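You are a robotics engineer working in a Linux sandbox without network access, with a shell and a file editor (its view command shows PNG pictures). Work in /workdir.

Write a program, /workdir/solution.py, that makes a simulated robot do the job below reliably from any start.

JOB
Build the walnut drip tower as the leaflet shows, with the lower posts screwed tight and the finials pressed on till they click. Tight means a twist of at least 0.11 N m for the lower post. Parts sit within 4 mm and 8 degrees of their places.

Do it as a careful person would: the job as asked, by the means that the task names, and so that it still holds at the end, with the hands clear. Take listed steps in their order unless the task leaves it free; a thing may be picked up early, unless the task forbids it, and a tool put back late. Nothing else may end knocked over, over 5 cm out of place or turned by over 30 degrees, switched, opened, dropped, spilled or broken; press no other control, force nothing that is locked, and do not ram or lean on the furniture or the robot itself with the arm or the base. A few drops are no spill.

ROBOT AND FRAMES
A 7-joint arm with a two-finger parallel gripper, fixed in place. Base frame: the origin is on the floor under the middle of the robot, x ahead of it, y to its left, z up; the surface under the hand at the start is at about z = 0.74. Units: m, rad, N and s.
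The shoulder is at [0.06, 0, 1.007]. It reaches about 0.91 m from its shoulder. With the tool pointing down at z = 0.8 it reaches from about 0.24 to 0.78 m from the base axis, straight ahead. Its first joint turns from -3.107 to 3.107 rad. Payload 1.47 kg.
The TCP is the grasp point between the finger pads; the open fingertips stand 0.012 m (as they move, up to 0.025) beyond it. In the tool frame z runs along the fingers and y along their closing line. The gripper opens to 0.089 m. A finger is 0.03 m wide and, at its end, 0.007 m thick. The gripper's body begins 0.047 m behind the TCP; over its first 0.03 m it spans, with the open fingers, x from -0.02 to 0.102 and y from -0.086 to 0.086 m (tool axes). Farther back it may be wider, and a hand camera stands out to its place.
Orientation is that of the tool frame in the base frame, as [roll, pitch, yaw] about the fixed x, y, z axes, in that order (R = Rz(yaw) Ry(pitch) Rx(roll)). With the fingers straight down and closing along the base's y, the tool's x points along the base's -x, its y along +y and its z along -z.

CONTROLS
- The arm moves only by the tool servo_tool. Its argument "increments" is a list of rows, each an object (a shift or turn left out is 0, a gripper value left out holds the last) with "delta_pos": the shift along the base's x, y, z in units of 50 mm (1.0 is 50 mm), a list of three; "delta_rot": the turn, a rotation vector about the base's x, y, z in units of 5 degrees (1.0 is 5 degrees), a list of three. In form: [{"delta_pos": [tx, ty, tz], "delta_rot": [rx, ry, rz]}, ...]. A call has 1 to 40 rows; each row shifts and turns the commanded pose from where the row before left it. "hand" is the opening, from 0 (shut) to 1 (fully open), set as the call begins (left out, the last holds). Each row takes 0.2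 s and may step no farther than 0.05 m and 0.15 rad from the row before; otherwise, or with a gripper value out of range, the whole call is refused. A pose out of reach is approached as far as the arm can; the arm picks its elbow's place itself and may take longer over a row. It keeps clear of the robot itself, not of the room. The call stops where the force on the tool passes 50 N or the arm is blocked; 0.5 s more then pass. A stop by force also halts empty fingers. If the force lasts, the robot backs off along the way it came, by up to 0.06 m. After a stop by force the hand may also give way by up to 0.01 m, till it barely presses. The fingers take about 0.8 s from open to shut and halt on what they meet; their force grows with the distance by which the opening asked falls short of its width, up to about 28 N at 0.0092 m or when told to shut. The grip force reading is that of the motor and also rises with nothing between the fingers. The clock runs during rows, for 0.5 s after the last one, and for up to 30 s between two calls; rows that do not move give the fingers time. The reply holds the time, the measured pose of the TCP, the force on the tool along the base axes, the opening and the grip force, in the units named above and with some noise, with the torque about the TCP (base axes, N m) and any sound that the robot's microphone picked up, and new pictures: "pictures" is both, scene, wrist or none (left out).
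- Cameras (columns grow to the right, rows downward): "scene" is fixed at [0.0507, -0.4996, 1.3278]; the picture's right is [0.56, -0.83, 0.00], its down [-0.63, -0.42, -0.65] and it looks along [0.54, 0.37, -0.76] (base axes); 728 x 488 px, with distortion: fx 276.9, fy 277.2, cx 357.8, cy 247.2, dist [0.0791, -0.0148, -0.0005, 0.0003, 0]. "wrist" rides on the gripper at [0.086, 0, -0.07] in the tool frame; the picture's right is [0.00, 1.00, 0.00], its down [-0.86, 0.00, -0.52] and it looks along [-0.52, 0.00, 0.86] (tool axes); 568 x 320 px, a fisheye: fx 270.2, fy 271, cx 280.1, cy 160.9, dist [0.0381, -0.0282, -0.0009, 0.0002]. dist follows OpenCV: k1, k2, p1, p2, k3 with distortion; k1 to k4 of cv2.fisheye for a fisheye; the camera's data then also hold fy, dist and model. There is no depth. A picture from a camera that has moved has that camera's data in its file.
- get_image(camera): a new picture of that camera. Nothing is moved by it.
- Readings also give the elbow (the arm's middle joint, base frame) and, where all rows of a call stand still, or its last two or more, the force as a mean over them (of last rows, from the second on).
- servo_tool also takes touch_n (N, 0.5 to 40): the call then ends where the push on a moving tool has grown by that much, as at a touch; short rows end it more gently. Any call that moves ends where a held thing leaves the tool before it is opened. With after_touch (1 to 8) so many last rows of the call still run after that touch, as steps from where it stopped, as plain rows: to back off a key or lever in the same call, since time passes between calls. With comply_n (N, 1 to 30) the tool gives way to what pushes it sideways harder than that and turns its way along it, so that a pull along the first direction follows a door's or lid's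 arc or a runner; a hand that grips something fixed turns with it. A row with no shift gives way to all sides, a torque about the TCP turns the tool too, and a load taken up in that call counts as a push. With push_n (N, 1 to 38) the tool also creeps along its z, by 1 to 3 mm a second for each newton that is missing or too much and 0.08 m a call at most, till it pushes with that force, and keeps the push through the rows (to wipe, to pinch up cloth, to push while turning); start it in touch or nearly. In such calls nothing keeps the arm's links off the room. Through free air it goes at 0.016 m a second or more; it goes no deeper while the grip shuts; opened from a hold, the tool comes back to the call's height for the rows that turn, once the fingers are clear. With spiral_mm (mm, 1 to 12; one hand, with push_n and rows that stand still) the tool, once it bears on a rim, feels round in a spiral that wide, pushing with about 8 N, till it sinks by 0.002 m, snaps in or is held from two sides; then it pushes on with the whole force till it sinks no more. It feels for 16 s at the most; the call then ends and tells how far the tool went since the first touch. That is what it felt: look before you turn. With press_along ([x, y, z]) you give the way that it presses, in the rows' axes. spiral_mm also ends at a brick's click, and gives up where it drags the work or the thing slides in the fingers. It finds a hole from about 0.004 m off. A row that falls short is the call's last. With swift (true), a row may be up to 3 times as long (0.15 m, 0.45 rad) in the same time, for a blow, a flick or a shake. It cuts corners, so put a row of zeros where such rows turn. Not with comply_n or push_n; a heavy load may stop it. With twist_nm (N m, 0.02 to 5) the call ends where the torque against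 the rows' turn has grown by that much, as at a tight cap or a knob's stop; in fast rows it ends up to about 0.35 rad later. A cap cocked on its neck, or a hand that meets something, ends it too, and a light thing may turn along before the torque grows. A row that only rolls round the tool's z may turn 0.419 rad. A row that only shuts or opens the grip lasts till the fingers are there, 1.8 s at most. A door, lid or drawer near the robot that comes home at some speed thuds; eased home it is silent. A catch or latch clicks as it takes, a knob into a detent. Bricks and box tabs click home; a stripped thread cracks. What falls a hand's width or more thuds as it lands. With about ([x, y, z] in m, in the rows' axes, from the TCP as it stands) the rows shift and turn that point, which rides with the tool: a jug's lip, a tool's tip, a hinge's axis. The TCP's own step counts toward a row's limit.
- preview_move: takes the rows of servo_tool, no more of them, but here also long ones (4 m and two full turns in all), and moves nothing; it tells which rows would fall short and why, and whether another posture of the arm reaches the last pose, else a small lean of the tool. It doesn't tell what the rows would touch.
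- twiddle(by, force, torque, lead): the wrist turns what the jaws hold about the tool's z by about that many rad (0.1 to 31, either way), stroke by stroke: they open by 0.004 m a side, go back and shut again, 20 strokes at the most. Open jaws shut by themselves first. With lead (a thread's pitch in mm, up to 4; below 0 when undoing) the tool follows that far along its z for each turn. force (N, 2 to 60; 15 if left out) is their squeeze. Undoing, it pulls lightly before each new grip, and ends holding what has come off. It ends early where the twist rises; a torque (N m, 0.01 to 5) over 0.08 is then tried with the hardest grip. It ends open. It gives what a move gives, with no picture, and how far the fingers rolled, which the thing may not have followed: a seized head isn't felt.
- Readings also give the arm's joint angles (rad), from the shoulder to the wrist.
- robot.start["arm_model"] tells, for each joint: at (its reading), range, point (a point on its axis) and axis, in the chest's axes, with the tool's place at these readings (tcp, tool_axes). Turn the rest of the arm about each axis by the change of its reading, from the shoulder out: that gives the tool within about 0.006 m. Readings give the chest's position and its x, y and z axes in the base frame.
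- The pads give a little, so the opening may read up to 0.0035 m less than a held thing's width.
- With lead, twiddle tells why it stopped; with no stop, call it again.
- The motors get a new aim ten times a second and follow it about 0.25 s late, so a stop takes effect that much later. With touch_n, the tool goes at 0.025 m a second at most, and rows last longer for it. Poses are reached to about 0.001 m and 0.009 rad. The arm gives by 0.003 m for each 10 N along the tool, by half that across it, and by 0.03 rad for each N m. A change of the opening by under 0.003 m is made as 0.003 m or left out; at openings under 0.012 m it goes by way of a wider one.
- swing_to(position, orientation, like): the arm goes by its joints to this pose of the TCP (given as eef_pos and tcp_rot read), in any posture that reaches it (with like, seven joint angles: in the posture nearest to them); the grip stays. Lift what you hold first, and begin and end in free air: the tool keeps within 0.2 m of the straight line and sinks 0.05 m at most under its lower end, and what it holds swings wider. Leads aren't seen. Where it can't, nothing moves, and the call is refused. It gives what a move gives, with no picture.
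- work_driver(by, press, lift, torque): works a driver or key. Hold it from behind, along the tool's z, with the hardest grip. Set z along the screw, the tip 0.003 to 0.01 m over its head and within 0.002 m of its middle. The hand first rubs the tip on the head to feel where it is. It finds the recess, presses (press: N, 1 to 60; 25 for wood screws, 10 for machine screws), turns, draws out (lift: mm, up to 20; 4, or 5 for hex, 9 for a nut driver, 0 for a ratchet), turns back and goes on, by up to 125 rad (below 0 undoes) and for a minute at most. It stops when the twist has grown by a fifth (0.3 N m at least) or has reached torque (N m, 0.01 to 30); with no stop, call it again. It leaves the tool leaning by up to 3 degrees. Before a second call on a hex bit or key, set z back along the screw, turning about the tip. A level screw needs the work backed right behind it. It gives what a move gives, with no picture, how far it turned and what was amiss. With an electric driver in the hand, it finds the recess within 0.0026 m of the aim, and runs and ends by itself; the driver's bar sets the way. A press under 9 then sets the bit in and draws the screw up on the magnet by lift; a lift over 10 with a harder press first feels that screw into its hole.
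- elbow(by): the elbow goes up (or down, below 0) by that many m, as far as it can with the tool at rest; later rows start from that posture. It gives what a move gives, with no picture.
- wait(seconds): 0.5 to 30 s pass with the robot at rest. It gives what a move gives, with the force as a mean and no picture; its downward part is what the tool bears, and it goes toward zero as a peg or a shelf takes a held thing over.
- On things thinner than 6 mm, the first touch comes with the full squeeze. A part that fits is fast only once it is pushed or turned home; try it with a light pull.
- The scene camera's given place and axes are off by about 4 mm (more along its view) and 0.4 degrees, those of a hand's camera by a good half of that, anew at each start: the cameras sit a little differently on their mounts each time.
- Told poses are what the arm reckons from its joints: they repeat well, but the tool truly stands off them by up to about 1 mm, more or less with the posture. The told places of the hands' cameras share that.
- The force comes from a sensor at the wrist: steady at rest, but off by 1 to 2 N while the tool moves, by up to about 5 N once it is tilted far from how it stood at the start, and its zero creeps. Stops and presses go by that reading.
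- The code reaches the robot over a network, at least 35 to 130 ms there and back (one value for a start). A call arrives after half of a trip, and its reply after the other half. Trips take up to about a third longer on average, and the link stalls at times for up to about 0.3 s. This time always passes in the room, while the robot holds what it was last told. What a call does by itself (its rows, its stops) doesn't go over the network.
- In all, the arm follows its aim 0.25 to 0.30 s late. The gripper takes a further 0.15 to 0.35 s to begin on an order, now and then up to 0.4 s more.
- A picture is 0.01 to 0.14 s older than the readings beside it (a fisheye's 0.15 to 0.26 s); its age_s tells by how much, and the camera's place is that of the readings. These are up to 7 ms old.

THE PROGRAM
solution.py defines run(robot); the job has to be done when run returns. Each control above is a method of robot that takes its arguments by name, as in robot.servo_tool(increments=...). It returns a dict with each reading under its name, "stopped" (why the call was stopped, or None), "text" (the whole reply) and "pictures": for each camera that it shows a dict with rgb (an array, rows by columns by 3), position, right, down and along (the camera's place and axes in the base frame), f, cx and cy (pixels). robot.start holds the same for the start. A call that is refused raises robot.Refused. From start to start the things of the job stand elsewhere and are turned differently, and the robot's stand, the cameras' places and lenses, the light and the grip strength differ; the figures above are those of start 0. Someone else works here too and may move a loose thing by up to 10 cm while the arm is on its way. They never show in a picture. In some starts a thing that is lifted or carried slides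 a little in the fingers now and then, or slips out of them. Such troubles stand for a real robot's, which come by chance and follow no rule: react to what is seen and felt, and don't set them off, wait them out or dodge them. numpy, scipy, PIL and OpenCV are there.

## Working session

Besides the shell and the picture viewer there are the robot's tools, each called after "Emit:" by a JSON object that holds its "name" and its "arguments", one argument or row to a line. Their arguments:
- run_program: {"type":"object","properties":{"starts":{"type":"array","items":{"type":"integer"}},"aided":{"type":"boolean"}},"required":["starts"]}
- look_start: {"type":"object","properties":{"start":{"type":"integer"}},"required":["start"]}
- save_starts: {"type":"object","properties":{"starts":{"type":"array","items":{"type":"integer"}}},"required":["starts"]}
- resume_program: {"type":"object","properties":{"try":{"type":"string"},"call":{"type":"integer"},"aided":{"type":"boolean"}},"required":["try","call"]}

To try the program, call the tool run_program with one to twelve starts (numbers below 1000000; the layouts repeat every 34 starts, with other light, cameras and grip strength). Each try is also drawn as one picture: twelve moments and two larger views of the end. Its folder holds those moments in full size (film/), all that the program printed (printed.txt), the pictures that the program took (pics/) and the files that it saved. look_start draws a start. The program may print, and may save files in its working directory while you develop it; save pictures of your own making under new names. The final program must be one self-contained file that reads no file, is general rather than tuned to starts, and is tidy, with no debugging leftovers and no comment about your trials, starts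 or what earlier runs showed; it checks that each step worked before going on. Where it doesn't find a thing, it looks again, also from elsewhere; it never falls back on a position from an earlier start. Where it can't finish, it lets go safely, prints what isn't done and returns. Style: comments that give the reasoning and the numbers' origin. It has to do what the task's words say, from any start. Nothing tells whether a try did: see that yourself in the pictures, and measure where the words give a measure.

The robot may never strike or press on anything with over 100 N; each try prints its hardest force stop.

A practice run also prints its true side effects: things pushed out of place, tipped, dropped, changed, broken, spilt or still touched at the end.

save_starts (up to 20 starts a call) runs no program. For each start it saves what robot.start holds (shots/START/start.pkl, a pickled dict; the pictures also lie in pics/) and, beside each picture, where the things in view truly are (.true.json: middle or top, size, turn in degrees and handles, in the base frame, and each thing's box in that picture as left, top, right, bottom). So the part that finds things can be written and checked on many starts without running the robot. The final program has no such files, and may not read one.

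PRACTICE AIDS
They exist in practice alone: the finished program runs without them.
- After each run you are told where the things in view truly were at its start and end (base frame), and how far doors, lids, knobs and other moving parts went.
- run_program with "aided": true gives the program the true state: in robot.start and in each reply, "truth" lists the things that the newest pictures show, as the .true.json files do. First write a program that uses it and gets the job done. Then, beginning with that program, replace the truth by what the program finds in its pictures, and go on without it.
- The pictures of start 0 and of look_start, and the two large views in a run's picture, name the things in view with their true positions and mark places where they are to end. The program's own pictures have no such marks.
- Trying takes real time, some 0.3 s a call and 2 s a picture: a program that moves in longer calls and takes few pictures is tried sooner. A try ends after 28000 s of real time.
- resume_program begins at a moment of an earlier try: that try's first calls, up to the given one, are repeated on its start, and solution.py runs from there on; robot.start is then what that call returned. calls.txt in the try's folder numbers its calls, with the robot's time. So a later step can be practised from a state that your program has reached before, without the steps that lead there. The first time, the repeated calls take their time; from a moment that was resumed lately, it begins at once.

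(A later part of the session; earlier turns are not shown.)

```bash
cd /workdir; cat src/60_plan.py dev_hooks.py mk.py ov.py
```

```text
# --------------------------------------------------------- choosing a grasp

# Where a part is pinched, in mm: the width there, the height of that place, and
# how far the fingertips may reach past it (the deepest hold first).
# The rubber ring would squash across, so it is taken by its wall, off its axis:
# the edges of the 30 mm finger inside meet the bore 11 mm from the middle.
Band = namedtuple("Band", "width height depths off", defaults=[0])
BANDS = {LOWER_POST: [Band(20, 120, (20, 14))], UPPER_POST: [Band(20, 126, (20, 14))],
         CARAFE: [Band(49.5, 97, (16, 11))], COVER: [Band(54, 14, (10, 6))],
         SHELF: [Band(58, 8, (10, 6))], RING: [Band(15.7, 14, (4, 3), 19.1)],
         BREW_GLASS: [Band(56, 86, (16, 10))], FILTER: [Band(12, 56, (10, 7))],
         DISH: [Band(59, 15, (11, 7))], FINIAL: [Band(21, 11, (9, 6))],
         VALVE: [Band(48, 46, (9, 5)), Band(35, 33, (5, 3))],
         WATER_GLASS: [Band(59, 88, (16, 10))], LID: [Band(18, 26, (11, 7))]}

# hand: the hand's pose in the part's frame. back: how far it draws back to be clear of the part.
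Grasp = namedtuple("Grasp", "hand width opening back balls cost")
Plan = namedtuple("Plan", "thing grasp pick cost")


def padded_balls(width):
    """The hand with a margin of 4 mm on all but the fingers, whose place is known best."""
    balls = hand_balls(width)
    balls[balls[:, 3] > 0.01, 3] += 4 * MM
    return balls


def grasps(shape, leans):
    """The ways to hold a part, the best first: upright, deep, and in the middle of the pads."""
    options = []
    for order, band in enumerate(BANDS[shape]):
        width = band.width * MM
        for lean, depth, aside, play, along in product(leans, band.depths, (0, 5, 9), (12, 6),
                                                       (0,) if shape.round else (0, -30)):
            if aside and not lean:
                continue
            # A leaning finger dips with one corner; holding the part near that corner saves height.
            pinch = np.array([-aside * MM * np.sign(np.sin(2 * lean)), 0, tip_depth(width) - depth * MM])
            hand = hand_pose([along * MM, band.off * MM, band.height * MM], 0, lean)
            hand = hand.shifted(-hand.R @ pinch)
            cost = (abs(lean) / (25 * DEG) + 0.3 * (depth < band.depths[0]) + aside / 25 + 0.3 * (play < 12)
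                    + order + abs(along) / 60)
            options.append((cost, hand, width, width + play * MM))
    for cost, hand, width, opening in sorted(options, key=lambda option: option[0]):
        balls = hand_balls(width + 2 * MM)
        if (shape.distance(hand.apply(balls[:, :3])) - balls[:, 3]).min() > 0:
            back = tip_depth(opening) - hand.local(shape.skin)[:, 2].min() + 0.018
            yield Grasp(hand, width, opening, back, np.vstack([padded_balls(width), padded_balls(opening)]), cost)


def spins(shape, pose):
    """The poses that are one and the same for this part, and in which the fingers close on the level."""
    if not shape.round:
        return [pose, pose @ Pose([0, 0, 0], turn(UP * np.pi))]
    if np.sin(pose.tilt) < 0.15:
        return [pose @ Pose([0, 0, 0], turn(UP * yaw)) for yaw in np.arange(0, 2 * np.pi, 15 * DEG)]
    R = turn(UP * bearing(pose.axis)) @ turn([0, pose.tilt, 0])
    return [Pose(pose.p, R), Pose(pose.p, R @ turn(UP * np.pi))]


def best_hold(room, poses, grasp, lift, ignore):
    """Of a part's poses, the one that suits the hand best, as (cost, pose); None if none does."""
    reachable = []
    for pose in poses:
        hand = pose @ grasp.hand
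        if hand.axis[2] < 0.05 and in_reach(hand):
            q, spare, _ = arm_posture(hand.raised(lift))
            if spare > 0.004 and in_reach(backed(hand, grasp.back), 0.004):
                reachable.append((0.12 * abs(q[6]) + 0.1 * abs(q[4]) + max(0, 1 - spare / 0.02), pose, hand))
    best = None
    for cost, pose, hand in sorted(reachable, key=lambda option: option[0]):
        if best and cost >= best[0]:
            break
        if room.gap([hand], grasp.balls, ignore) < 0.8 * MM:
            continue
        # A little higher the floor no longer counts, and what is left is the room at the sides.
        ways = [hand.raised(h) for h in np.arange(0.008, lift + 0.008, 0.015)]
        ways += [backed(hand, d) for d in np.arange(0.012, grasp.back + 0.012, 0.015)]
        gap = room.gap(ways, grasp.balls, ignore)
        cost += 2 * max(0, 1 - gap / (8 * MM))
        if gap > 1.5 * MM and (not best or cost < best[0]):
            best = cost, pose
    return best


def skin_balls(thing):
    skin = thing.pose.apply(thing.shape.skin)
    return np.c_[skin, np.zeros(len(skin))]


def plan_move(room, thing, lift, places, hover, leans):
    """One grasp that serves both for taking a thing and for setting it in one of the places; or None."""
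    best, dead_ends = Plan(None, None, None, np.inf), 0
    for grasp in grasps(thing.shape, leans):
        if grasp.cost + 0.3 >= best.cost or dead_ends > 5:
            break
        pick = best_hold(room, spins(thing.shape, thing.pose), grasp, lift, [thing])
        place = pick and best_hold(room, places, grasp, hover, [thing])
        if place and grasp.cost + pick[0] + place[0] < best.cost:
            laden = np.vstack([padded_balls(grasp.width), skin_balls(Thing(thing.shape, grasp.hand.inverse()))])
            if room.route(pick[1].raised(lift) @ grasp.hand, place[1].raised(hover) @ grasp.hand, laden, [thing]):
                best = Plan(thing, grasp, pick[1], grasp.cost + pick[0] + place[0])
            else:
                dead_ends += 1
    return best if best.thing else None


def respun(shape, pose, like):
    """The same pose of a part, spun about its axis to be as near as possible to another."""
    if shape.round:
        return Pose(pose.p, turn(cross(like.axis, pose.axis) / np.sinc(angle_between(like.axis, pose.axis) / np.pi)) @ like.R)
    return max(spins(shape, pose), key=lambda spun: spun.R[:, 0] @ like.R[:, 0])


# ======== development hooks (not part of the final program)
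import pickle, time, sys, os, json, traceback
np.set_printoptions(precision=1, suppress=True, linewidth=200)
_SH = {s.name: s for s in sum(LISTING, [BASE])}
def _pack(t):
    if t is None: return None
    sh = t.shape
    key = sh.name if sh.name in _SH else (('holder', HOLDERS.index(sh)) if sh in HOLDERS else (type(sh).__name__, sh.name, tuple(sh.half * 2000)))
    return key, t.pose.p.copy(), t.pose.R.copy(), getattr(t, 'rating', None)
def _unpack(k):
    if k is None: return None
    key, p, R, rating = k
    sh = _SH[key] if isinstance(key, str) else HOLDERS[key[1]] if key[0] == 'holder' else {'Tray': Tray, 'Board': Board}[key[0]](key[1], key[2], [], None)
    t = Thing(sh, Pose(p, R)); t.rating = rating
    return t
def _state(b):
    return dict(fix=b.camera.fix.copy(), gain=b.camera.gain, fixtures=[_pack(t) for t in b.room.fixtures], loose=[_pack(t) for t in b.room.loose],
                tower=[_pack(t) for t in b.room.tower], held=_pack(b.held), top=np.packbits(b.top) if hasattr(b, 'top') else None)
def _restore(b, s):
    b.camera.fix, b.camera.gain = s['fix'], s['gain']
    b.room.fixtures, b.room.loose, b.room.tower = ([_unpack(k) for k in s[n]] for n in ('fixtures', 'loose', 'tower'))
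    b.held = _unpack(s['held'])
    b.trays = [t for t in b.room.fixtures if isinstance(t.shape, Tray)]
    b.holders = [t for t in b.room.fixtures if t.shape in HOLDERS]
    if s['top'] is not None: b.top = np.unpackbits(s['top'])[:417 * 600].reshape(417, 600) > 0
LOG, TR = [], []
def dbg(*a):
    TR.append(f"[{_R.n} {_R.t:.0f}] " + ' '.join(str(x) for x in a))
class _Rob:
    def __init__(s, r): s.r, s.n, s.t, s.start, s.Refused = r, 0, 0, r.start, r.Refused
    def __getattr__(s, k):
        def f(**kw):
            out = getattr(s.r, k)(**kw); s.n += 1; s.t = out.get('time', s.t)
            txt = out['text']
            extra = [l.split(';')[0].replace('the force on the tool changed by as much as was asked', 'touch') for l in txt.split('\n') if not l.startswith(('time', 'eef', 'tcp', 'joint', 'elbow:', 'chest', 'ft_t', 'grip', 'pict', 'truth', 'wrist_f', 'mean f', 'strokes', 'wrist', 'scene'))]
            if k == 'elbow': dbg('    elbow')
            elif extra: dbg('   ', k, round(out['eef_pos'][2] * 1000, 1), np.array(out['wrist_force']), ' / '.join(extra)[:200])
            return out
        return f
def _wrap(name, before=None, after=None):
    old = getattr(Builder, name)
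    def new(self, *a, **k):
        ctx = before(self, *a, **k) if before else None
        out = old(self, *a, **k)
        if after: after(self, out, ctx, *a, **k)
        return out
    setattr(Builder, name, new)
def _view(b, v, c):
    f = sys._getframe(2); names = []
    while f and len(names) < 4:
        if f.f_code.co_name not in ('new', 'go', '<listcomp>', 'rise', 'carry', 'build', 'run', '_run'): names.append(f.f_code.co_name)
        f = f.f_back
    LOG.append(dict(n=_R.n, tag='<'.join(names), pic={k: x for k, x in v.picture.items() if k != 'rgb'}, jpg=cv2.imencode('.png', v.picture['rgb'])[1],
                    p=v.hand.p, R=v.hand.R, w=v.width, truth=b.arm.reply.get('truth'), state=_state(b)))
_wrap('view', after=_view)
def _mount(b, step):
    dbg('==== step', len(b.room.tower), step.shape.name, 'cpu', round(time.process_time()), 'q3', b.arm.reply['joint angles'][2])
    pickle.dump(_state(b), open(f'state_{_R.n}.pkl', 'wb')); _flush()
    return len(b.room.tower)
def _truth(b, t):
    """error of a believed thing against the truth (mm), if aided"""
    key = {'lower post': 'lower post', 'upper post': 'upper post', 'carafe': 'drip carafe', 'lid': 'tower lid'}.get(t.shape.name, t.shape.name)
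    c = [u for u in b.arm.reply.get('truth') or [] if key in u['name']]
    if not c: return ''
    u = min(c, key=lambda u: np.linalg.norm(u['centre'] - t.middle)); e = (t.middle - u['centre']) * 1000
    return f"err {e} truetilt {u['tilt']}" if np.linalg.norm(e) < 40 else ''
def _mounted(b, o, c, step, *a):
    t = b.room.tower[-1]; rel = b.room.tower[0].pose.local(t.middle) * 1000 - [step.side * 72, 0, step.seat + t.shape.height * 500]
    dbg('placed', step.shape.name, rel, 'tilt', round(t.pose.tilt / DEG, 1), _truth(b, t))
_wrap('mount', _mount)
_wrap('inspect', after=_mounted)
_wrap('hunt', lambda b, s, near: dbg('hunt', s.name, near * 1000), lambda b, o, c, s, near: dbg('  found', [f"{t.middle * 1000} tilt {t.pose.tilt / DEG:.0f} r {getattr(t, 'rating', None) or 0:.2f}" for t in b.room.loose if t.shape is s]))
_wrap('grip', lambda b, plan: dbg('plan', plan.thing.shape.name, 'pick', np.array(hand_angles(plan.pick @ plan.grasp.hand)) / DEG, 'cost', round(plan.grasp.cost, 2), round(plan.cost, 2), 'at', plan.thing.middle * 1000, 'tilt', round(plan.thing.pose.tilt / DEG)))
_wrap('remeasure', after=lambda b, o, c, t, v: dbg('  remeasure', t.shape.name, len(v), o and f'{(o.middle - t.middle) * 1000} tilt {o.pose.tilt / DEG:.1f} r {o.rating:.2f} z {o.pose.p[2] * 1000:.1f}'))
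_wrap('grounded', after=lambda b, o, c, t, v: dbg('  grounded', (o.middle - t.middle) * 1000, _truth(b, o)))
_wrap('check_hold', lambda b, *a: b.grasp.hand.inverse(), lambda b, o, c, *a: dbg('  SLID' if o else '  hold', (b.held.pose.p - c.p) * 1000, turn_between(c.R, b.held.pose.R) / DEG, 'support', round(b.support, 2), 'w', b.arm.width, _truth(b, b.carried())))
_wrap('refit_tower', lambda b, v: b.room.tower[0], lambda b, o, c, v: dbg('  refit', (b.room.tower[0].pose.p - c.pose.p) * 1000, round(wrap(b.room.tower[0].pose.yaw - c.pose.yaw) / DEG, 2), 'support', o and round(o, 2), _truth(b, b.room.tower[0])))
_wrap('insert', after=lambda b, o, c, seat, *a: dbg('  inserted' if o else '  NOT IN', (b.carried().pose.p - seat.p) * 1000, b.arm.force, np.array(hand_angles(b.arm.pose)) / DEG))
def _stock(b, o, c):
    dbg('fix', b.camera.fix * 1000, 'trays', len(b.trays), 'holders', len(b.holders), 'clutter', [(t.shape.half[:2] * 2000).round().tolist() for t in b.room.fixtures if type(t.shape) is Board][1:])
    dbg(' | '.join(f"{t.shape.name[:9]} {t.rating:.2f}" + (f" tilt {t.pose.tilt / DEG:.0f}" if t.pose.tilt > .06 else '') for t in b.room.loose))
_wrap('take_stock', after=_stock)
_g = Arm.grip
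def _grip(a, w, **k):
    _g(a, w, **k); dbg('    grip', round(w * 1000, 1), '->', round(a.width * 1000, 1), a.reply['grip_force'], a.force)
Arm.grip = _grip
def _flush(): open('trace.txt', 'w').write('\n'.join(TR) + '\n')
_run = run
def run(robot):
    global _R, print
    _R = _Rob(robot); _print = print
    def print(*a): _print(*a); dbg('PRINT', *a)
    if RESUME:
        _R.n = RESUME[1]
        Builder.take_stock = lambda b: _restore(b, RESUME[2])
    if STOP:
        old = Builder.mount
        def mount(b, step):
            if len(b.room.tower) > STOP: raise KeyboardInterrupt
            return old(b, step)
        Builder.mount = mount
    try: _run(_R)
    except KeyboardInterrupt: pass
    except Exception: dbg(traceback.format_exc()); _print(traceback.format_exc()[-400:])
    _flush(); pickle.dump(LOG, open('log.pkl', 'wb'))
"""python3 mk.py [final] [stop=N] [resume=RUN:CALL]"""
import sys,glob,pickle,base64
a=dict((x.split('=')+[1])[:2] for x in sys.argv[1:])
s=''.join(open(f).read() for f in sorted(glob.glob('/workdir/src/*.py')))
if 'final' not in a:
    s+=open('/workdir/dev_hooks.py').read()+f"STOP={int(a.get('stop',0))}\nRESUME=None\n"
    if 'resume' in a:
        run,call=a['resume'].split(':')
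        s+=f"import base64\nRESUME=({run!r},{call},pickle.loads(base64.b64decode({base64.b64encode(open(f'/workdir/runs/{run}/state_{call}.pkl','rb').read())!r})))\n"
compile(s,'solution.py','exec'); open('/workdir/solution.py','w').write(s)
exec(open('/workdir/dv.py').read())
def crop(v,p,r=60,s=5,things=(),others=()):
    uv=v.project(np.array([p]))[0]
    im=big(v,s)
    if things:
        im2=im.copy()
        pts,_=outline(list(things),v,others); dots(im2,v.project(pts),s,(0,0,255),1)
    x,y=int(uv[0]*s),int(uv[1]*s); R=r*s
    def c(im):
        im=np.pad(im,((R,R),(R,R),(0,0))); 
        return im[max(y,0):max(y,0)+2*R,max(x,0):max(x,0)+2*R]
    return c(im2) if things else c(im)
def hs(ims):
    H=max(i.shape[0] for i in ims)
    return np.hstack([np.pad(i,((0,H-i.shape[0]),(0,4),(0,0))) for i in ims])
def vs(ims):
    H=max(i.shape[1] for i in ims)
    return np.vstack([np.pad(i,((0,4),(0,H-i.shape[1]),(0,0))) for i in ims])
def plane(v,o,u,w,ur,vr,res,tick=0.005,gain=1):
    U=np.arange(ur[0],ur[1],res);W=np.arange(vr[1],vr[0],-res)
    P=np.asarray(o)+U[None,:,None]*np.asarray(u)+W[:,None,None]*np.asarray(w)
    m=v.project(P).astype(np.float32)
    im=cv2.remap(v.picture['rgb'][...,::-1].copy(),m[...,0],m[...,1],cv2.INTER_CUBIC)
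    im=np.clip(im*float(gain),0,255).astype(np.uint8)
    o2=im.copy()
    for t in np.arange(np.ceil(ur[0]/tick),ur[1]/tick):
        x=int(round((t*tick-ur[0])/res)); cv2.line(o2,(x,0),(x,im.shape[0]),(0,0,255) if t==0 else (255,255,0),1)
        if t%2==0:
            for q in (im,o2): cv2.putText(q,str(int(round(t*tick*1000))),(x+1,10),0,.35,(0,0,255))
    for t in np.arange(np.ceil(vr[0]/tick),vr[1]/tick):
        y=int(round((vr[1]-t*tick)/res)); cv2.line(o2,(0,y),(im.shape[1],y),(0,0,255) if t==0 else (255,255,0),1)
        if t%2==0:
            for q in (im,o2): cv2.putText(q,str(int(round(t*tick*1000))),(0,y-1),0,.35,(0,0,255))
    return cv2.addWeighted(im,.8,o2,.2,0)
def side(v,o,w,h0,h1,res,axis=(0,0,1),**k):
    a=np.array(axis,float); u=unit(np.cross(np.array(o)-v.lens().p,a))
    return plane(v,o,u,a,(-w,w),(h0,h1),res,**k)
def top(v,o,w,res,h=None,**k): return plane(v,o,[1,0,0],[0,1,0],(-w,w),(-(h or w),h or w),res,**k)
```

```bash
cd /workdir; python3 mk.py
```

```text
(no output)
```

Emit:
{"name": "run_program", "arguments": {
  "starts": [6,3,0,13,19,21],
  "aided": true
}}

```text
start 6: the program ran to its end; ended at 803 s after 259 calls; force stops 0; side effects: none; picture: runs/015_start6/film.png
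truly, at the start (base frame, m): walnut tower base middle [0.53, 0.314, 0.754], turned 38.0 degrees; upper post middle [0.403, 0.525, 0.82], turned -44.0 degrees; tower shelf middle [0.756, 0.155, 0.758], turned -45.0 degrees; white seat ring middle [0.593, 0.091, 0.754], turned -45.0 degrees; upper post middle [0.442, 0.487, 0.82], turned -44.0 degrees; tower shelf middle [0.698, 0.097, 0.758], turned -45.0 degrees; white seat ring middle [0.646, 0.038, 0.754], turned -45.0 degrees; drip carafe middle [0.254, 0.544, 0.796], turned -44.0 degrees; carafe cover middle [0.177, 0.486, 0.753], turned -44.0 degrees; brew glass middle [0.369, 0.187, 0.787], turned -173.0 degrees; stone filter middle [0.306, 0.428, 0.775], turned 168.0 degrees; shower dish middle [0.23, 0.327, 0.754], turned 80.0 degrees; drip valve middle [0.783, -0.139, 0.764], turned -80.0 degrees; water glass middle [0.128, 0.416, 0.794], turned -172.0 degrees; tower lid middle [0.55, 0.017, 0.76], turned -75.0 degrees; lower post middle [0.291, 0.633, 0.824], turned -44.0 degrees
truly, at the end (base frame, m): walnut tower base middle [0.53, 0.314, 0.754], turned 38.0 degrees; upper post middle [0.473, 0.27, 0.964], turned -67.0 degrees; tower shelf middle [0.53, 0.314, 1.023], turned 39.0 degrees; white seat ring middle [0.53, 0.315, 0.89], turned -20.0 degrees; upper post middle [0.586, 0.359, 0.964], turned -50.0 degrees; tower shelf middle [0.53, 0.314, 0.885], turned 38.0 degrees; white seat ring middle [0.647, 0.038, 0.754], turned -45.0 degrees; drip carafe middle [0.53, 0.315, 0.808], turned -96.0 degrees; carafe cover middle [0.531, 0.316, 0.858], turned -96.0 degrees; brew glass middle [0.53, 0.315, 0.921], turned -151.0 degrees; stone filter middle [0.529, 0.315, 0.931], turned 146.0 degrees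; shower dish middle [0.53, 0.315, 0.97], turned 57.0 degrees; drip valve middle [0.783, -0.139, 0.764], turned -80.0 degrees; water glass middle [0.128, 0.416, 0.794], turned -172.0 degrees; tower lid middle [0.551, 0.017, 0.76], turned -75.0 degrees; lower post middle [0.473, 0.27, 0.837], turned -93.0 degrees
Step 6: the fingers have missed the seat ring.
Step 13: the fingers have missed the finial.
Step 14: the finial can't be reached.
Step 14: the finial can't be reached.
Step 14: the finial can't be reached.
Step 14: the finial can't be reached.
Step 14: the finial can't be reached.
Step 14: the finial can't be reached.
Step 14: the finial can't be reached.
Step 14: the finial can't be reached.
Step 14: the finial can't be reached.
Step 14: the finial can't be reached.
Step 14: the finial can't be reached.
Step 14: the finial can't be reached.
Step 14: the finial can't be reached.
Step 14: the finial can't be reached.
Step 14: the finial can't be reached.
Not finished: the finial could not be set in place

start 3: the simulator could not run this start; take another

start 0: the simulator could not run this start; take another

start 13: the program ran to its end; ended at 812 s after 247 calls; force stops 0; side effects: none; picture: runs/015_start13/film.png
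truly, at the start (base frame, m): walnut tower base middle [0.555, 0.36, 0.754], turned 75.0 degrees; upper post middle [0.431, 0.548, 0.82], turned -47.0 degrees; tower shelf middle [0.791, 0.19, 0.758], turned -45.0 degrees; white seat ring middle [0.629, 0.127, 0.754], turned -45.0 degrees; upper post middle [0.469, 0.508, 0.82], turned -47.0 degrees; tower shelf middle [0.733, 0.132, 0.758], turned -45.0 degrees; white seat ring middle [0.682, 0.074, 0.754], turned -45.0 degrees; drip carafe middle [0.284, 0.574, 0.796], turned -47.0 degrees; carafe cover middle [0.204, 0.52, 0.753], turned -47.0 degrees; brew glass middle [0.279, 0.319, 0.793], turned -162.0 degrees; stone filter middle [0.283, 0.458, 0.775], turned -47.0 degrees; shower dish middle [0.362, 0.226, 0.748], turned -54.0 degrees; drip valve middle [0.752, -0.142, 0.764], turned -4.0 degrees; water glass middle [0.121, 0.477, 0.794], turned 81.0 degrees; tower lid middle [0.607, 0.041, 0.76], turned -45.0 degrees; lower post middle [0.325, 0.661, 0.824], turned -47.0 degrees
truly, at the end (base frame, m): walnut tower base middle [0.555, 0.36, 0.754], turned 75.0 degrees; upper post middle [0.536, 0.291, 0.964], turned -77.0 degrees; tower shelf middle [0.555, 0.36, 1.023], turned 75.0 degrees; white seat ring middle [0.554, 0.36, 0.89], turned -12.0 degrees; upper post middle [0.573, 0.43, 0.964], turned -47.0 degrees; tower shelf middle [0.554, 0.36, 0.885], turned 75.0 degrees; white seat ring middle [0.682, 0.074, 0.754], turned -45.0 degrees; drip carafe middle [0.554, 0.361, 0.808], turned -93.0 degrees; carafe cover middle [0.554, 0.362, 0.858], turned -108.0 degrees; brew glass middle [0.554, 0.36, 0.921], turned 168.0 degrees; stone filter middle [0.554, 0.36, 0.931], turned -76.0 degrees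; shower dish middle [0.554, 0.36, 0.97], turned -54.0 degrees; drip valve middle [0.752, -0.142, 0.764], turned -4.0 degrees; water glass middle [0.121, 0.477, 0.794], turned 81.0 degrees; tower lid middle [0.607, 0.041, 0.76], turned -45.0 degrees; lower post middle [0.573, 0.43, 0.837], turned -71.0 degrees
Step 14: the finial can't be reached.
Step 14: the finial can't be reached.
Step 14: the finial can't be reached.
Step 14: the finial can't be reached.
Step 14: the finial can't be reached.
Step 14: the finial can't be reached.
Step 14: the finial can't be reached.
Step 14: the finial can't be reached.
Step 14: the finial can't be reached.
Step 14: the finial can't be reached.
Step 14: the finial can't be reached.
Step 14: the finial can't be reached.
Step 14: the finial can't be reached.
Step 14: the finial can't be reached.
Step 14: the finial can't be reached.
Not finished: the finial could not be set in place

start 19: the simulator could not run this start; take another

start 21: the simulator could not run this start; take another
```

```bash
cd /workdir; ls -la runs/ | tail -12; for s in 3 0 19 21; do ls runs/015_start$s 2>/dev/null | head -30; done; cat runs/015_start6/trace.txt | cut -c1-220 | head -220
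```

```text
drwxr-xr-x  4 agent agent 4096 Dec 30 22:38 011_start21
drwxr-xr-x  4 agent agent 4096 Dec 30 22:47 011_start3
drwxr-xr-x  4 agent agent 4096 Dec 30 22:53 011_start6
drwxr-xr-x  4 agent agent 4096 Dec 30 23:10 012_start6
drwxr-xr-x  4 agent agent 4096 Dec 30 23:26 013_start6
drwxr-xr-x  4 agent agent 4096 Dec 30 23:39 014_start6
drwxr-xr-x  4 agent agent 4096 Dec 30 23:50 015_start0
drwxr-xr-x  4 agent agent 4096 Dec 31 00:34 015_start13
drwxr-xr-x  4 agent agent 4096 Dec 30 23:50 015_start19
drwxr-xr-x  4 agent agent 4096 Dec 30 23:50 015_start21
drwxr-xr-x  4 agent agent 4096 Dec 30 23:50 015_start3
drwxr-xr-x  4 agent agent 4096 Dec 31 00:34 015_start6
pics
printed.txt
solution.py
pics
printed.txt
solution.py
pics
printed.txt
solution.py
pics
printed.txt
solution.py
[6 12]     elbow
[9 18]     elbow
[12 24]     elbow
[15 30]     elbow
[20 68] fix [ 1.8  1.1 -7.9 -3.4  0.5  5. ] trays 2 holders 3 clutter [[208.0, 267.0], [222.0, 117.0]]
[20 68] shelf 0.82 | shelf 0.78 | seat ring 0.71 | seat ring 0.69 | lid 0.63 | carafe co 0.76 | shower di 0.66 | stone fil 0.61 | lower pos 0.52 | lower pos 0.42 | upper pos 0.59 | upper pos 0.58 | drip valv 0.70 | finia
[20 68] ==== step 1 lower post cpu 192 q3 0.192
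[20 68] plan lower post pick [90.  -0.4 -0.7] cost 0.0 0.05 at [291.2 634.1 823. ] tilt 1
[22 74]   remeasure lower post 2 [ 0.  -1.   1.6] tilt 0.4 r 0.65 z 745.8
[22 74]   remeasure lower post 1 [-0.  -0.8 -1.1] tilt 0.4 r 0.64 z 744.7
[22 74]   grounded [-0.   0.3  0.1] err [0.2 0.3 0.6] truetilt 0
[26 83]     grip 0.0 -> 19.2 27.3 [-0.1  0.1 -0.1]
[27 85]   hold [ 0.  -1.   0.2] [ 0.5  0.1 -0. ] support 0.7 w 0.0192 err [ 0.2  0.2 -0.4] truetilt 0
[28 95]   hold [-0.1 -1.4  0.1] [ 0.5  0.1 -0. ] support 0.71 w 0.0192 err [-0.2  0.3  0.6] truetilt 0
[28 95]   refit [ 0.2 -0.2  0. ] 0.09 support 0.67 err [-0.2  0.7 -4.8] truetilt 0
[33 102]     servo_tool 886.9 [ 0.  -0.1  0.4] stopped in row 5: touch
[34 103]   inserted [-0.  -0.1  3.8] [-0.3 -0.1  0.1] [37.6 -0.2 -0.5]
[35 166]     twiddle 884.3 [-0.1  0.   0. ] fingers rolled: 18.5
[36 210]     twiddle 884.3 [-0.2 -0.1  0. ] fingers rolled: 6.336 / stopped: the twist at the wrist rose to the torque asked for
[37 211]     grip 32.0 -> 32.9 0.0 [-0.2 -0.1  0.1]
[39 216]   refit [ 0.1 -0.3  0. ] 0.22 support 0.71 err [-0.1  0.4 -4.8] truetilt 0
[39 216]   remeasure lower post 2 [-0.2 -0.1 -0.2] tilt 0.2 r 0.52 z 758.0
[39 216] placed lower post [-0.1  0.  -0.1] tilt 0.2 err [ 0.2  0.9 -0.1] truetilt 0
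[39 216] ==== step 2 lower post cpu 200 q3 0.199
[39 216] plan lower post pick [60.   0.1 -0.3] cost 0.0 0.02 at [330.5 595.2 824.8] tilt 0
[41 224]   remeasure lower post 2 [ 0.2  0.  -0.4] tilt 0.1 r 0.66 z 745.7
[41 224]   remeasure lower post 1 [-0.6 -0.9 -0.8] tilt 0.3 r 0.66 z 744.9
[41 224]   grounded [-0.  -0.   0.2] 
[45 231]     grip 0.0 -> 19.2 28.4 [-0.4 -0.3  0.5]
[46 233]   hold [0.  0.2 0.2] [-0.2  0.   0. ] support 0.73 w 0.0192 
[47 241]   hold [-0.3  0.2 -0.1] [-0.2  0.1  0. ] support 0.66 w 0.0192 
[47 241]   refit [-0.3  0.1  0. ] -0.31 support 0.71 err [-0.4  0.5 -4.8] truetilt 0
[52 247]     servo_tool 887.4 [-0.7 -0.4  0.5] stopped in row 5: touch
[53 249]   inserted [-0.  -0.9  4.2] [-0.6 -0.3  0.4] [38.2 -0.4  0.1]
[54 311]     twiddle 885.3 [-0.6  0.2  0. ] fingers rolled: 18.675
[55 346]     twiddle 884.2 [-0.4 -0.2  0.1] fingers rolled: 5.393 / stopped: the twist at the wrist rose to the torque asked for
[56 348]     grip 32.0 -> 32.9 0.2 [-0.5 -0.3  0. ]
[58 353]   refit [-0.2  0.2  0. ] 0.32 support 0.74 err [-0.5  0.7 -4.8] truetilt 0
[58 353]   remeasure lower post 2 [ 0.1 -0.1  0.5] tilt 0.3 r 0.53 z 758.7
[58 353] placed lower post [ 0.1 -0.1  0.1] tilt 0.2 
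[58 353] ==== step 3 carafe cpu 205 q3 -0.131
[58 353] plan carafe pick [75.   0.1  0.4] cost 0.0 0.03 at [253.7 544.6 797.3] tilt 0
[60 363]   remeasure carafe 2 [ 0.4 -0.  -0.1] tilt 0.7 r 0.61 z 746.9
[60 363]   remeasure carafe 1 [-0.   0.1  0.3] tilt 0.8 r 0.62 z 747.2
[60 363]   grounded [-0.1 -0.3 -0.5] err [-0.   0.3  0.7] truetilt 0
[64 370]     grip 0.0 -> 50.0 27.8 [-0.7 -0.   0.1]
[65 372]   hold [-0.4  0.2 -0.1] [-0.2 -0.5 -0. ] support 0.63 w 0.05 err [0.3 1.3 0.9] truetilt 0
[66 379]   hold [-0.7 -0.2 -0.2] [-0.2 -0.4 -0. ] support 0.66 w 0.05 err [0.1 0.6 1.3] truetilt 1
[66 379]   refit [0.3 0.2 0. ] 0.04 support 0.6 err [-0.3  0.9 -4.8] truetilt 0
[71 385]   inserted [0.3 0.3 0.8] [-0.3 -0.1  2.6] [23.   0.4  0.1]
[72 387]     grip 61.5 -> 61.2 0.0 [-0.6  0.1 -0.1]
[74 392]   refit [ 0. -0.  0.] 0.02 support 0.67 err [-0.3  0.8 -4.8] truetilt 0
[74 392]   remeasure carafe 2 [-0.2  0.5  1.1] tilt 0.9 r 0.60 z 759.3
[74 392] placed carafe [-0.   0.6  0.7] tilt 0.7 err [0.3 0.3 1.1] truetilt 0
[74 392] ==== step 4 carafe cover cpu 213 q3 0.079
[74 392] plan carafe cover pick [90.  -0.7 -0.1] cost 0.3 0.54 at [176.7 486.6 753.8] tilt 1
[76 400]   remeasure carafe cover 2 [ 0.1 -0.2 -1.4] tilt 0.3 r 0.81 z 744.8
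[76 400]   remeasure carafe cover 1 [-0.   0.2  0.2] tilt 0.3 r 0.80 z 745.1
[76 400]   grounded [0.  0.4 0.6] err [-0.2  0.8 -0.1] truetilt 0
[80 406]     grip 0.0 -> 54.0 27.4 [-0.6 -0.3  1.1]
[81 408]   hold [-0.1  0.2  0.3] [ 0. -0. -0.] support 0.76 w 0.054 err [-0.1  0.7 -0.8] truetilt 0
[82 415]   hold [-0.7 -0.3 -0.1] [ 0.  -0.1  0. ] support 0.76 w 0.054 err [-0.2  0.9 -1. ] truetilt 0
[82 415]   refit [0.4 0.1 0. ] 0.02 support 0.63 err [ 0.1  0.9 -4.8] truetilt 0
[87 421]   inserted [0.3 0.3 0.1] [-1.3 -0.7  3.4] [38.2  0.1 -0.1]
[88 422]     grip 66.0 -> 65.9 0.1 [-1.  -0.4  1.3]
[90 426]   refit [-0.2  0.1  0. ] 0.02 support 0.56 err [-0.1  1.  -4.8] truetilt 0
[90 426]   remeasure carafe cover 2 [ 0.5  0.5 -0.3] tilt 0.2 r 0.65 z 849.9
[90 426] placed carafe cover [ 1.3  0.4 -0.2] tilt 0.1 err [-0.3  0.1 -0.5] truetilt 0
[90 426] ==== step 5 shelf cpu 218 q3 0.218
[90 426] plan shelf pick [-44.9  -0.1  -0.1] cost 0.0 0.12 at [697.6  97.6 757.7] tilt 0
[92 439]   remeasure shelf 2 [-0.2 -0.2 -0. ] tilt 0.4 r 0.81 z 752.7
[92 439]   remeasure shelf 1 [ 0.   0.  -0.1] tilt 0.5 r 0.69 z 752.6
[92 439]   grounded [0. 0. 0.] err [-0.6  0.4 -0.3] truetilt 0
[96 445]     grip 0.0 -> 58.0 28.0 [-0.5  0.  -0. ]
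[97 447]   hold [ 0.2 -0.1 -0.5] [-0.   0.   0.1] support 0.72 w 0.058 err [-0.6  0.2  0.5] truetilt 0
[98 454]   hold [ 0.8 -0.4 -0.2] [0.  0.  0.1] support 0.7 w 0.058 err [-0.2  0.7 -0.5] truetilt 0
[98 454]   refit [-0.  0.  0.] -0.01 support 0.63 err [-0.1  1.  -4.8] truetilt 0
[103 462]   inserted [-0.1 -0.1  0.2] [-0.7  0.   2. ] [38.3 -0.1 -0.1]
[104 464]     grip 70.0 -> 69.9 0.1 [-0.7 -0.1  0.8]
[106 468]   refit [ 0.3 -0.1  0. ] 0.08 support 0.63 err [ 0.2  0.9 -4.8] truetilt 0
[106 468]   remeasure shelf 2 [0.4 0.3 0.5] tilt 0.2 r 0.77 z 880.6
[106 468] placed shelf [ 0.4 -0.3  0.4] tilt 0.2 err [0.7 0.9 0.5] truetilt 0
[106 468] ==== step 6 seat ring cpu 226 q3 0.271
[106 468] plan seat ring pick [15.  -0.3 -0.4] cost 0.0 0.01 at [592.7  92.  753.9] tilt 1
[108 476]   remeasure seat ring 2 [0.7 0.1 0.5] tilt 0.1 r 0.78 z 746.3
[108 476]   remeasure seat ring 1 [0.2 0.1 0.2] tilt 0.3 r 0.65 z 746.6
[108 476]   grounded [-0.1 -0.1 -0.2] err [0.4 0.9 0.2] truetilt 0
[111 480]     servo_tool 785.4 [-2.2 -0.4  3.9] stopped in row 2: touch
[112 481]     grip 27.7 -> 27.9 0.0 [-0.8 -0.1  1. ]
[113 482] PRINT Step 6: the fingers have missed the seat ring.
[113 482] hunt seat ring [593.4  91.9 754.2]
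[116 490]   found ['[645.8  38.9 753.8] tilt 0 r 0.69', '[620.1 106.6 755.1] tilt 0 r 0.80']
[116 490] ==== step 6 seat ring cpu 230 q3 0.386
[116 490] plan seat ring pick [15.  -0.4 -0.1] cost 0.0 0.01 at [620.1 106.6 755.1] tilt 0
[118 497]   remeasure seat ring 2 [ 0.8  0.1 -0.9] tilt 0.2 r 0.79 z 746.2
[118 497]   remeasure seat ring 1 [0.2 0.1 0.2] tilt 0.4 r 0.68 z 746.4
[118 497]   grounded [-0.1 -0.1 -0.2] err [-0.2  0.7  0.1] truetilt 0
[122 503]     grip 0.0 -> 15.2 28.2 [-0.4 -0.1  0.1]
[123 505]   hold [ 0.1 -0.6  0.2] [ 0.  -0.2 -0. ] support 0.74 w 0.0152 err [-0.2  0.5 -0.3] truetilt 0
[124 509]   hold [ 0.5 -0.6  0. ] [ 0.  -0.2 -0. ] support 0.74 w 0.0152 err [ 0.6  0.3 -0.4] truetilt 0
[124 509]   refit [-0.2  0.1  0. ] -0.07 support 0.62 err [-0.   1.  -4.8] truetilt 0
[129 516]     servo_tool 917.3 [-0.4 -0.3  1. ] stopped in row 5: touch
[130 517]   inserted [0.1 0.3 0.2] [-0.5 -0.3  0.7] [38.6  0.2  0.1]
[131 519]     grip 27.7 -> 27.2 0.0 [-0.4 -0.3  0.4]
[133 523]   refit [0.  0.3 0. ] -0.05 support 0.68 err [-0.   1.3 -4.8] truetilt 0
[133 523]   remeasure seat ring 2 [-0.   0.1 -0. ] tilt 0.1 r 0.76 z 882.1
[133 523] placed seat ring [ 0.5 -0.2 -0. ] tilt 0.0 err [0.5 0.5 0.1] truetilt 0
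[133 523] ==== step 7 brew glass cpu 234 q3 0.527
[133 523] plan brew glass pick [15.  -0.1 -0. ] cost 0.0 0.04 at [368.5 187.4 787.7] tilt 0
[135 529]   remeasure brew glass 2 [ 0.5 -0.3 -0.3] tilt 0.1 r 0.57 z 740.2
[135 529]   remeasure brew glass 1 [ 0.  -0.1  0. ] tilt 0.2 r 0.58 z 740.2
[135 529]   grounded [-0.   0.  -0.1] err [-0.   0.2  0.4] truetilt 0
[139 535]     grip 0.0 -> 55.3 27.7 [-0.5 -0.3  0.4]
[140 537]   hold [-0.7  0.1  0.3] [-0.3 -0.4 -0. ] support 0.55 w 0.0553 err [0.  0.5 0.4] truetilt 0
[141 542]   hold [-0.  -0.2 -0. ] [-0.2 -0.2 -0. ] support 0.58 w 0.0553 err [-0.1  1.1  0.6] truetilt 0
[141 542]   refit [-0.1 -0.1  0. ] 0.07 support 0.59 err [-0.1  1.2 -4.8] truetilt 0
[146 549]   inserted [0.1 0.3 0.1] [-0.9 -0.5  2.8] [38.2  0.3  0.3]
[147 550]     grip 68.0 -> 67.6 0.0 [-0.7 -0.4  1.3]
[149 554]   refit [-0.  -0.1  0. ] 0.06 support 0.61 err [-0.1  1.1 -4.8] truetilt 0
[149 554]   remeasure brew glass 2 [0.3 0.5 0. ] tilt 0.7 r 0.57 z 874.2
[149 554] placed brew glass [ 1.  0. -0.] tilt 0.6 err [0.7 0.7 0.4] truetilt 0
[149 554] ==== step 8 stone filter cpu 237 q3 0.62
[149 554] plan stone filter pick [60.   1.2  0.1] cost 0.3 1.37 at [305.9 428.5 776.5] tilt 1
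[151 563]   remeasure stone filter 2 [ 0.3  0.2 -1.1] tilt 0.2 r 0.70 z 746.2
[151 563]   remeasure stone filter 1 [0.1 0.2 0.2] tilt 0.2 r 0.69 z 746.5
[151 563]   grounded [-0.1 -0.  -0.2] err [0.1 0.7 0.3] truetilt 0
[155 569]     grip 0.0 -> 11.6 27.7 [-0.5  0.1  0.3]
[156 571]   hold [ 0.1 -0.4 -0.3] [ 0.1  0.1 -0. ] support 0.68 w 0.0116 err [0.7 1.  1. ] truetilt 0
[157 576]   hold [ 0.4 -0.1 -0.4] [ 0.1  0.1 -0. ] support 0.66 w 0.0116 err [1.  1.4 0.6] truetilt 0
[157 576]   refit [0.1 0.5 0. ] -0.22 support 0.57 err [ 0.   1.6 -4.8] truetilt 0
[162 586]   inserted [-0.4  0.8  0.4] [-1.   0.   2.1] [38.4 -0.1  0. ]
[163 588]     grip 18.0 -> 17.7 0.0 [-0.7 -0.1  1.5]
[165 592]   refit [-0.9  0.4  0. ] -0.25 support 0.55 err [-0.9  2.  -4.8] truetilt 0
[165 592]   remeasure stone filter 2 [-0.1  0.2  0.2] tilt 0.2 r 0.63 z 902.4
[165 592] placed stone filter [0.5 0.1 0.1] tilt 0.2 err [0.5 0.4 0.5] truetilt 0
[165 592] ==== step 9 shower dish cpu 244 q3 0.555
[165 592] plan shower dish pick [60.  -0.8 -1.3] cost 0.3 0.32 at [230.4 326.7 754.5] tilt 2
[167 599]   remeasure shower dish 2 [ 0.   0.5 -1.3] tilt 0.6 r 0.63 z 745.2
[167 599]   remeasure shower dish 1 [0.1 0.5 0.8] tilt 1.6 r 0.61 z 745.9
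[167 599]   grounded [0.2 0.2 0.6] err [ 0.6  0.4 -0.2] truetilt 0
[171 606]     grip 0.0 -> 58.7 27.8 [-0.7 -0.1  0. ]
[172 608]   hold [-0.2 -0.3  0.2] [-0.   0.3  0. ] support 0.65 w 0.0587 err [-0.1  0.7 -0.7] truetilt 0
[173 613]   hold [-0.4 -0.3  0.1] [0.  0.3 0. ] support 0.59 w 0.0587 err [-0.3  0.  -0.7] truetilt 0
[173 613]   refit [-0.3 -0.3  0. ] -0.16 support 0.54 err [-1.1  1.7 -4.8] truetilt 0
[178 619]   inserted [ 0.3 -0.2 -0.6] [-0.6 -0.4  1.8] [37.8 -0.3  0. ]
[179 620]     grip 71.0 -> 70.9 0.0 [-0.7 -0.2  0.8]
[181 624]   refit [ 0.6 -0.   0. ] 0.01 support 0.52 err [-0.5  1.6 -4.8] truetilt 0
[181 624]   remeasure shower dish 2 [-0.4  0.  -0.5] tilt 0.7 r 0.56 z 961.7
[181 624] placed shower dish [ 0.4  0.  -0.3] tilt 0.4 err [-0.2  0.9 -0. ] truetilt 0
[181 624] ==== step 10 upper post cpu 247 q3 0.682
[181 624] plan upper post pick [60. -0. -0.] cost 0.0 0.02 at [402.3 525.9 820.1] tilt 0
[184 634]     elbow
[184 634]   remeasure upper post 2 [ 0.5 -0.  -0.7] tilt 0.6 r 0.64 z 745.2
[184 634]   remeasure upper post 1 [-0.2 -0.1 -0.6] tilt 0.8 r 0.62 z 744.6
[184 634]   grounded [-0.2 -0.1  0.7] err [-0.3  0.8  0.2] truetilt 0
[188 641]     grip 0.0 -> 19.2 27.8 [-0.7 -0.2  0. ]
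[189 643]   hold [-0.3  0.8  0.2] [-0.4 -0.2 -0. ] support 0.69 w 0.0192 err [-0.1  1.  -0.2] truetilt 0
[190 648]   hold [-1.1  0.1  0.1] [-0.2 -0.4 -0. ] support 0.7 w 0.0192 err [0.5 0.5 0.9] truetilt 0
[190 648]   refit [0.4 0.5 0. ] 0.96 support 0.44 err [-0.1  2.1 -4.8] truetilt 0
[195 655]   inserted [ 0.2 -0.   0.1] [-1.4 -1.2  3.2] [37.7  0.6  0.4]
[196 656]     grip 32.0 -> 32.5 0.0 [-0.8 -0.4  1.2]
[198 661]   refit [-0.3 -0.3  0. ] 0.11 support 0.55 err [-0.5  1.8 -4.8] truetilt 0
[198 661]   remeasure upper post 2 [-0.1 -0.1  0.2] tilt 0.2 r 0.76 z 890.3
[198 661] placed upper post [-0.1 -0.1  0. ] tilt 0.2 err [0.4 0.6 0.4] truetilt 0
[198 661] ==== step 11 upper post cpu 252 q3 0.188
[198 661] plan upper post pick [45.   8.2  0.3] cost 0.32 0.35 at [441.8 487.6 820.3] tilt 0
[200 666]   remeasure upper post 2 [ 0.2 -0.5  0.2] tilt 0.4 r 0.61 z 746.3
[200 666]   remeasure upper post 1 [-0.  -0.1 -0.9] tilt 0.2 r 0.60 z 745.4
[200 666]   grounded [ 0.2  0.1 -0.3] err [0.2 1.2 0.2] truetilt 0
[204 673]     grip 0.0 -> 19.9 27.5 [-0.5  0.  -0.1]
[205 675]   hold [-0.6 -0.2 -0.3] [-0. -0. -0.] support 0.71 w 0.0199 err [0.5 0.9 0.4] truetilt 0
[206 679]   hold [-0.4 -0.4 -0.2] [-0.  -0.1  0. ] support 0.67 w 0.0199 err [0.1 1.1 0.1] truetilt 0
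[206 679]   refit [-0.1 -0.3  0. ] -0.57 support 0.58 err [-0.6  1.5 -4.8] truetilt 0
[211 686]   inserted [-0.  -0.3 -0. ] [-0.5 -0.2  2.8] [38.8  8.1  0.1]
[212 688]     grip 32.0 -> 31.9 0.0 [-0.5 -0.2  1.3]
[214 692]   refit [0.1 0.  0. ] -0.08 support 0.58 err [-0.5  1.5 -4.8] truetilt 0
[214 692]   remeasure upper post 2 [ 0.   0.  -0.3] tilt 0.2 r 0.68 z 889.9
[214 692] placed upper post [ 0.  -0.3 -0.1] tilt 0.2 err [0.3 0.7 0.3] truetilt 0
[214 692] ==== step 12 shelf cpu 254 q3 0.119
[214 692] plan shelf pick [-45.1   8.   -0.5] cost 0.32 0.75 at [755.7 155.4 757.7] tilt 0
[216 702]   remeasure shelf 2 [-0.1  0.2  0.3] tilt 0.6 r 0.76 z 753.0
[216 702]   remeasure shelf 1 [-0.3 -0.1 -0.8] tilt 0.6 r 0.74 z 752.2
[216 702]   grounded [0. 0. 0.] err [-0.4  0.6  0. ] truetilt 0
[220 709]     grip 0.0 -> 58.0 27.5 [-0.6 -0.3  0.1]
[221 711]   hold [ 0.2 -0.3 -0.3] [0.  0.2 0.1] support 0.72 w 0.058 err [-0.4  0.9 -0.1] truetilt 0
[222 719]   hold [ 1.3 -0.2  0.1] [0.  0.2 0.1] support 0.65 w 0.058 err [0.3 0.4 0.3] truetilt 1
[222 719]   refit [ 0.3 -0.1  0. ] 0.13 support 0.61 err [-0.2  1.4 -4.8] truetilt 0
[227 726]   inserted [0.4 0.  0.2] [-0.5 -0.4  3.1] [38.4  7.7 -0. ]
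[228 727]     grip 70.0 -> 69.9 0.0 [-0.3 -0.3  0.3]
[230 731]   refit [0.2 0.1 0. ] 0.18 support 0.62 err [-0.   1.5 -4.8] truetilt 0
[230 731]   remeasure shelf 2 [0.2 0.  0.2] tilt 0.7 r 0.76 z 1018.4
[230 731] placed shelf [ 0.3 -0.4  0.2] tilt 0.3 err [0.5 0.4 0.3] truetilt 0
[230 731] ==== step 13 finial cpu 262 q3 0.26
[230 731] plan finial pick [-45.    8.3   0.2] cost 0.62 1.01 at [784.8 -22.8 758. ] tilt 0
[232 743]   remeasure finial 2 [ 0.3  0.4 -1.9] tilt 1.8 r 0.60 z 745.1
[232 743]   remeasure finial 1 [-0.6  0.6 -1.7] tilt 2.1 r 0.55 z 743.4
[232 743]   grounded [ 0.1 -0.5  0.8] 
[236 748]     grip 33.0 -> 33.3 0.0 [-2.2  0.9  3.8]
[237 750] PRINT Step 13: the fingers have missed the finial.
[237 750] hunt finial [785.3 -22.9 756.9]
[240 757]   found ['[846.3 149.9 750.9] tilt 0 r 0.47', '[785.3 -22.8 756.8] tilt 0 r 0.65']
[240 757] ==== step 13 finial cpu 268 q3 0.108
[240 757] plan finial pick [-44.9  23.7  -0.3] cost 1.46 2.49 at [785.3 -22.8 756.8] tilt 0
[242 768]   remeasure finial 2 [0.3 0.  0.5] tilt 0.4 r 0.66 z 746.3
[242 768]   remeasure finial 1 [-0.1  0.2 -1.1] tilt 0.3 r 0.64 z 745.2
[242 768]   grounded [-0.   0.  -0.2] 
[246 774]     grip 0.0 -> 20.7 28.2 [-0.3 -0.3  0.8]
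[247 776]   hold [0.1 0.1 0.1] [-0.  -0.1 -0. ] support 0.59 w 0.0207 
[248 783]   hold [ 0.6 -0.3  0.4] [-0.  0. -0.] support 0.49 w 0.0207 
[248 783]   refit [ 0.1 -0.1  0. ] -0.09 support 0.44 err [ 0.   1.4 -4.8] truetilt 0
[253 789]   inserted [0.2 0.7 1.2] [-0.3 -0.4  2.7] [38.2 24.5  0.2]
[254 790]     grip 33.0 -> 33.3 0.0 [-0.3 -0.2  0.3]
[256 794]   refit [-0.6 -0.1  0. ] 0.15 support 0.57 err [-0.6  1.3 -4.8] truetilt 0
[256 794]   remeasure finial 2 [0.1 0.4 1. ] tilt 0.7 r 0.43 z 1029.2
[256 794] placed finial [ 0.4 -0.1  0.1] tilt 0.1 
[258 802]     servo_tool 1075.2 [-0.9 -0.5 19.8] heard: snap
[259 803] ==== step 14 finial cpu 276 q3 -0.007
[259 803] PRINT Step 14: the finial can't be reached.
[259 803] ==== step 14 finial cpu 282 q3 -0.007
[259 803] PRINT Step 14: the finial can't be reached.
```

```bash
cd /workdir; for s in 3 0 19 21; do echo == $s; ls -la runs/015_start$s runs/015_start$s/pics | head -20; cat runs/015_start$s/printed.txt; done; free -m; nproc; grep -n "^\[20" runs/015_start6/trace.txt | head -3 | cut -c180-
```

```text
== 3
runs/015_start3:
total 104
drwxr-xr-x  4 agent agent  4096 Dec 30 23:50 .
drwxr-xr-x 37 agent agent  4096 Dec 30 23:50 ..
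drwxr-xr-x  2 agent agent  4096 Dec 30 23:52 .link
drwxr-xr-x  2 agent agent  4096 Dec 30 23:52 pics
-rw-r--r--  1 agent agent     0 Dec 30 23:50 printed.txt
-rw-r--r--  1 agent agent 88086 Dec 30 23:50 solution.py

runs/015_start3/pics:
total 4148
drwxr-xr-x 2 agent agent   4096 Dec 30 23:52 .
drwxr-xr-x 4 agent agent   4096 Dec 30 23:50 ..
-rw-r--r-- 1 agent agent    277 Jan  1  1970 000_scene.json
-rw-r--r-- 1 agent agent 564026 Jan  1  1970 000_scene.png
-rw-r--r-- 1 agent agent    271 Jan  1  1970 000_wrist.json
-rw-r--r-- 1 agent agent 247793 Jan  1  1970 000_wrist.png
-rw-r--r-- 1 agent agent    276 Jan  1  1970 003_wrist.json
-rw-r--r-- 1 agent agent 231211 Jan  1  1970 003_wrist.png
-rw-r--r-- 1 agent agent    276 Jan  1  1970 005_wrist.json
== 0
runs/015_start0:
total 104
drwxr-xr-x  4 agent agent  4096 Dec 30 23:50 .
drwxr-xr-x 37 agent agent  4096 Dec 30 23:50 ..
drwxr-xr-x  2 agent agent  4096 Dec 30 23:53 .link
drwxr-xr-x  2 agent agent  4096 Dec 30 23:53 pics
-rw-r--r--  1 agent agent     0 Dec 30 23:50 printed.txt
-rw-r--r--  1 agent agent 88086 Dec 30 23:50 solution.py

runs/015_start0/pics:
total 4524
drwxr-xr-x 2 agent agent   4096 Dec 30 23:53 .
drwxr-xr-x 4 agent agent   4096 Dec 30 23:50 ..
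-rw-r--r-- 1 agent agent    277 Jan  1  1970 000_scene.json
-rw-r--r-- 1 agent agent 652858 Jan  1  1970 000_scene.png
-rw-r--r-- 1 agent agent    273 Jan  1  1970 000_wrist.json
-rw-r--r-- 1 agent agent 251813 Jan  1  1970 000_wrist.png
-rw-r--r-- 1 agent agent    275 Jan  1  1970 004_wrist.json
-rw-r--r-- 1 agent agent 227303 Jan  1  1970 004_wrist.png
-rw-r--r-- 1 agent agent    275 Jan  1  1970 005_wrist.json
== 19
runs/015_start19:
total 104
drwxr-xr-x  4 agent agent  4096 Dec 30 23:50 .
drwxr-xr-x 37 agent agent  4096 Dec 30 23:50 ..
drwxr-xr-x  2 agent agent  4096 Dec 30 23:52 .link
drwxr-xr-x  2 agent agent  4096 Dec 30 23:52 pics
-rw-r--r--  1 agent agent     0 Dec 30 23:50 printed.txt
-rw-r--r--  1 agent agent 88086 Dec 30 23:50 solution.py

runs/015_start19/pics:
total 4964
drwxr-xr-x 2 agent agent   4096 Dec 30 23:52 .
drwxr-xr-x 4 agent agent   4096 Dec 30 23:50 ..
-rw-r--r-- 1 agent agent    278 Jan  1  1970 000_scene.json
-rw-r--r-- 1 agent agent 534529 Jan  1  1970 000_scene.png
-rw-r--r-- 1 agent agent    270 Jan  1  1970 000_wrist.json
-rw-r--r-- 1 agent agent 286275 Jan  1  1970 000_wrist.png
-rw-r--r-- 1 agent agent    275 Jan  1  1970 003_wrist.json
-rw-r--r-- 1 agent agent 265230 Jan  1  1970 003_wrist.png
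-rw-r--r-- 1 agent agent    274 Jan  1  1970 005_wrist.json
== 21
runs/015_start21:
total 104
drwxr-xr-x  4 agent agent  4096 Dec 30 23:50 .
drwxr-xr-x 37 agent agent  4096 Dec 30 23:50 ..
drwxr-xr-x  2 agent agent  4096 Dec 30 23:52 .link
drwxr-xr-x  2 agent agent  4096 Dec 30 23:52 pics
-rw-r--r--  1 agent agent     0 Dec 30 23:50 printed.txt
-rw-r--r--  1 agent agent 88086 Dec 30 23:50 solution.py

runs/015_start21/pics:
total 4232
drwxr-xr-x 2 agent agent   4096 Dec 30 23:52 .
drwxr-xr-x 4 agent agent   4096 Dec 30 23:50 ..
-rw-r--r-- 1 agent agent    278 Jan  1  1970 000_scene.json
-rw-r--r-- 1 agent agent 547520 Jan  1  1970 000_scene.png
-rw-r--r-- 1 agent agent    273 Jan  1  1970 000_wrist.json
-rw-r--r-- 1 agent agent 260474 Jan  1  1970 000_wrist.png
-rw-r--r-- 1 agent agent    278 Jan  1  1970 004_wrist.json
-rw-r--r-- 1 agent agent 223923 Jan  1  1970 004_wrist.png
-rw-r--r-- 1 agent agent    276 Jan  1  1970 005_wrist.json
               total        used        free      shared  buff/cache   available
Mem:            3984         327        3585          13         291        3657
Swap:              0           0           0
2

9 | upper pos 0.58 | drip valv 0.70 | finial 0.54 | finial 0.47 | carafe 0.50 | brew glas 0.50 | water gla 0.47
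```

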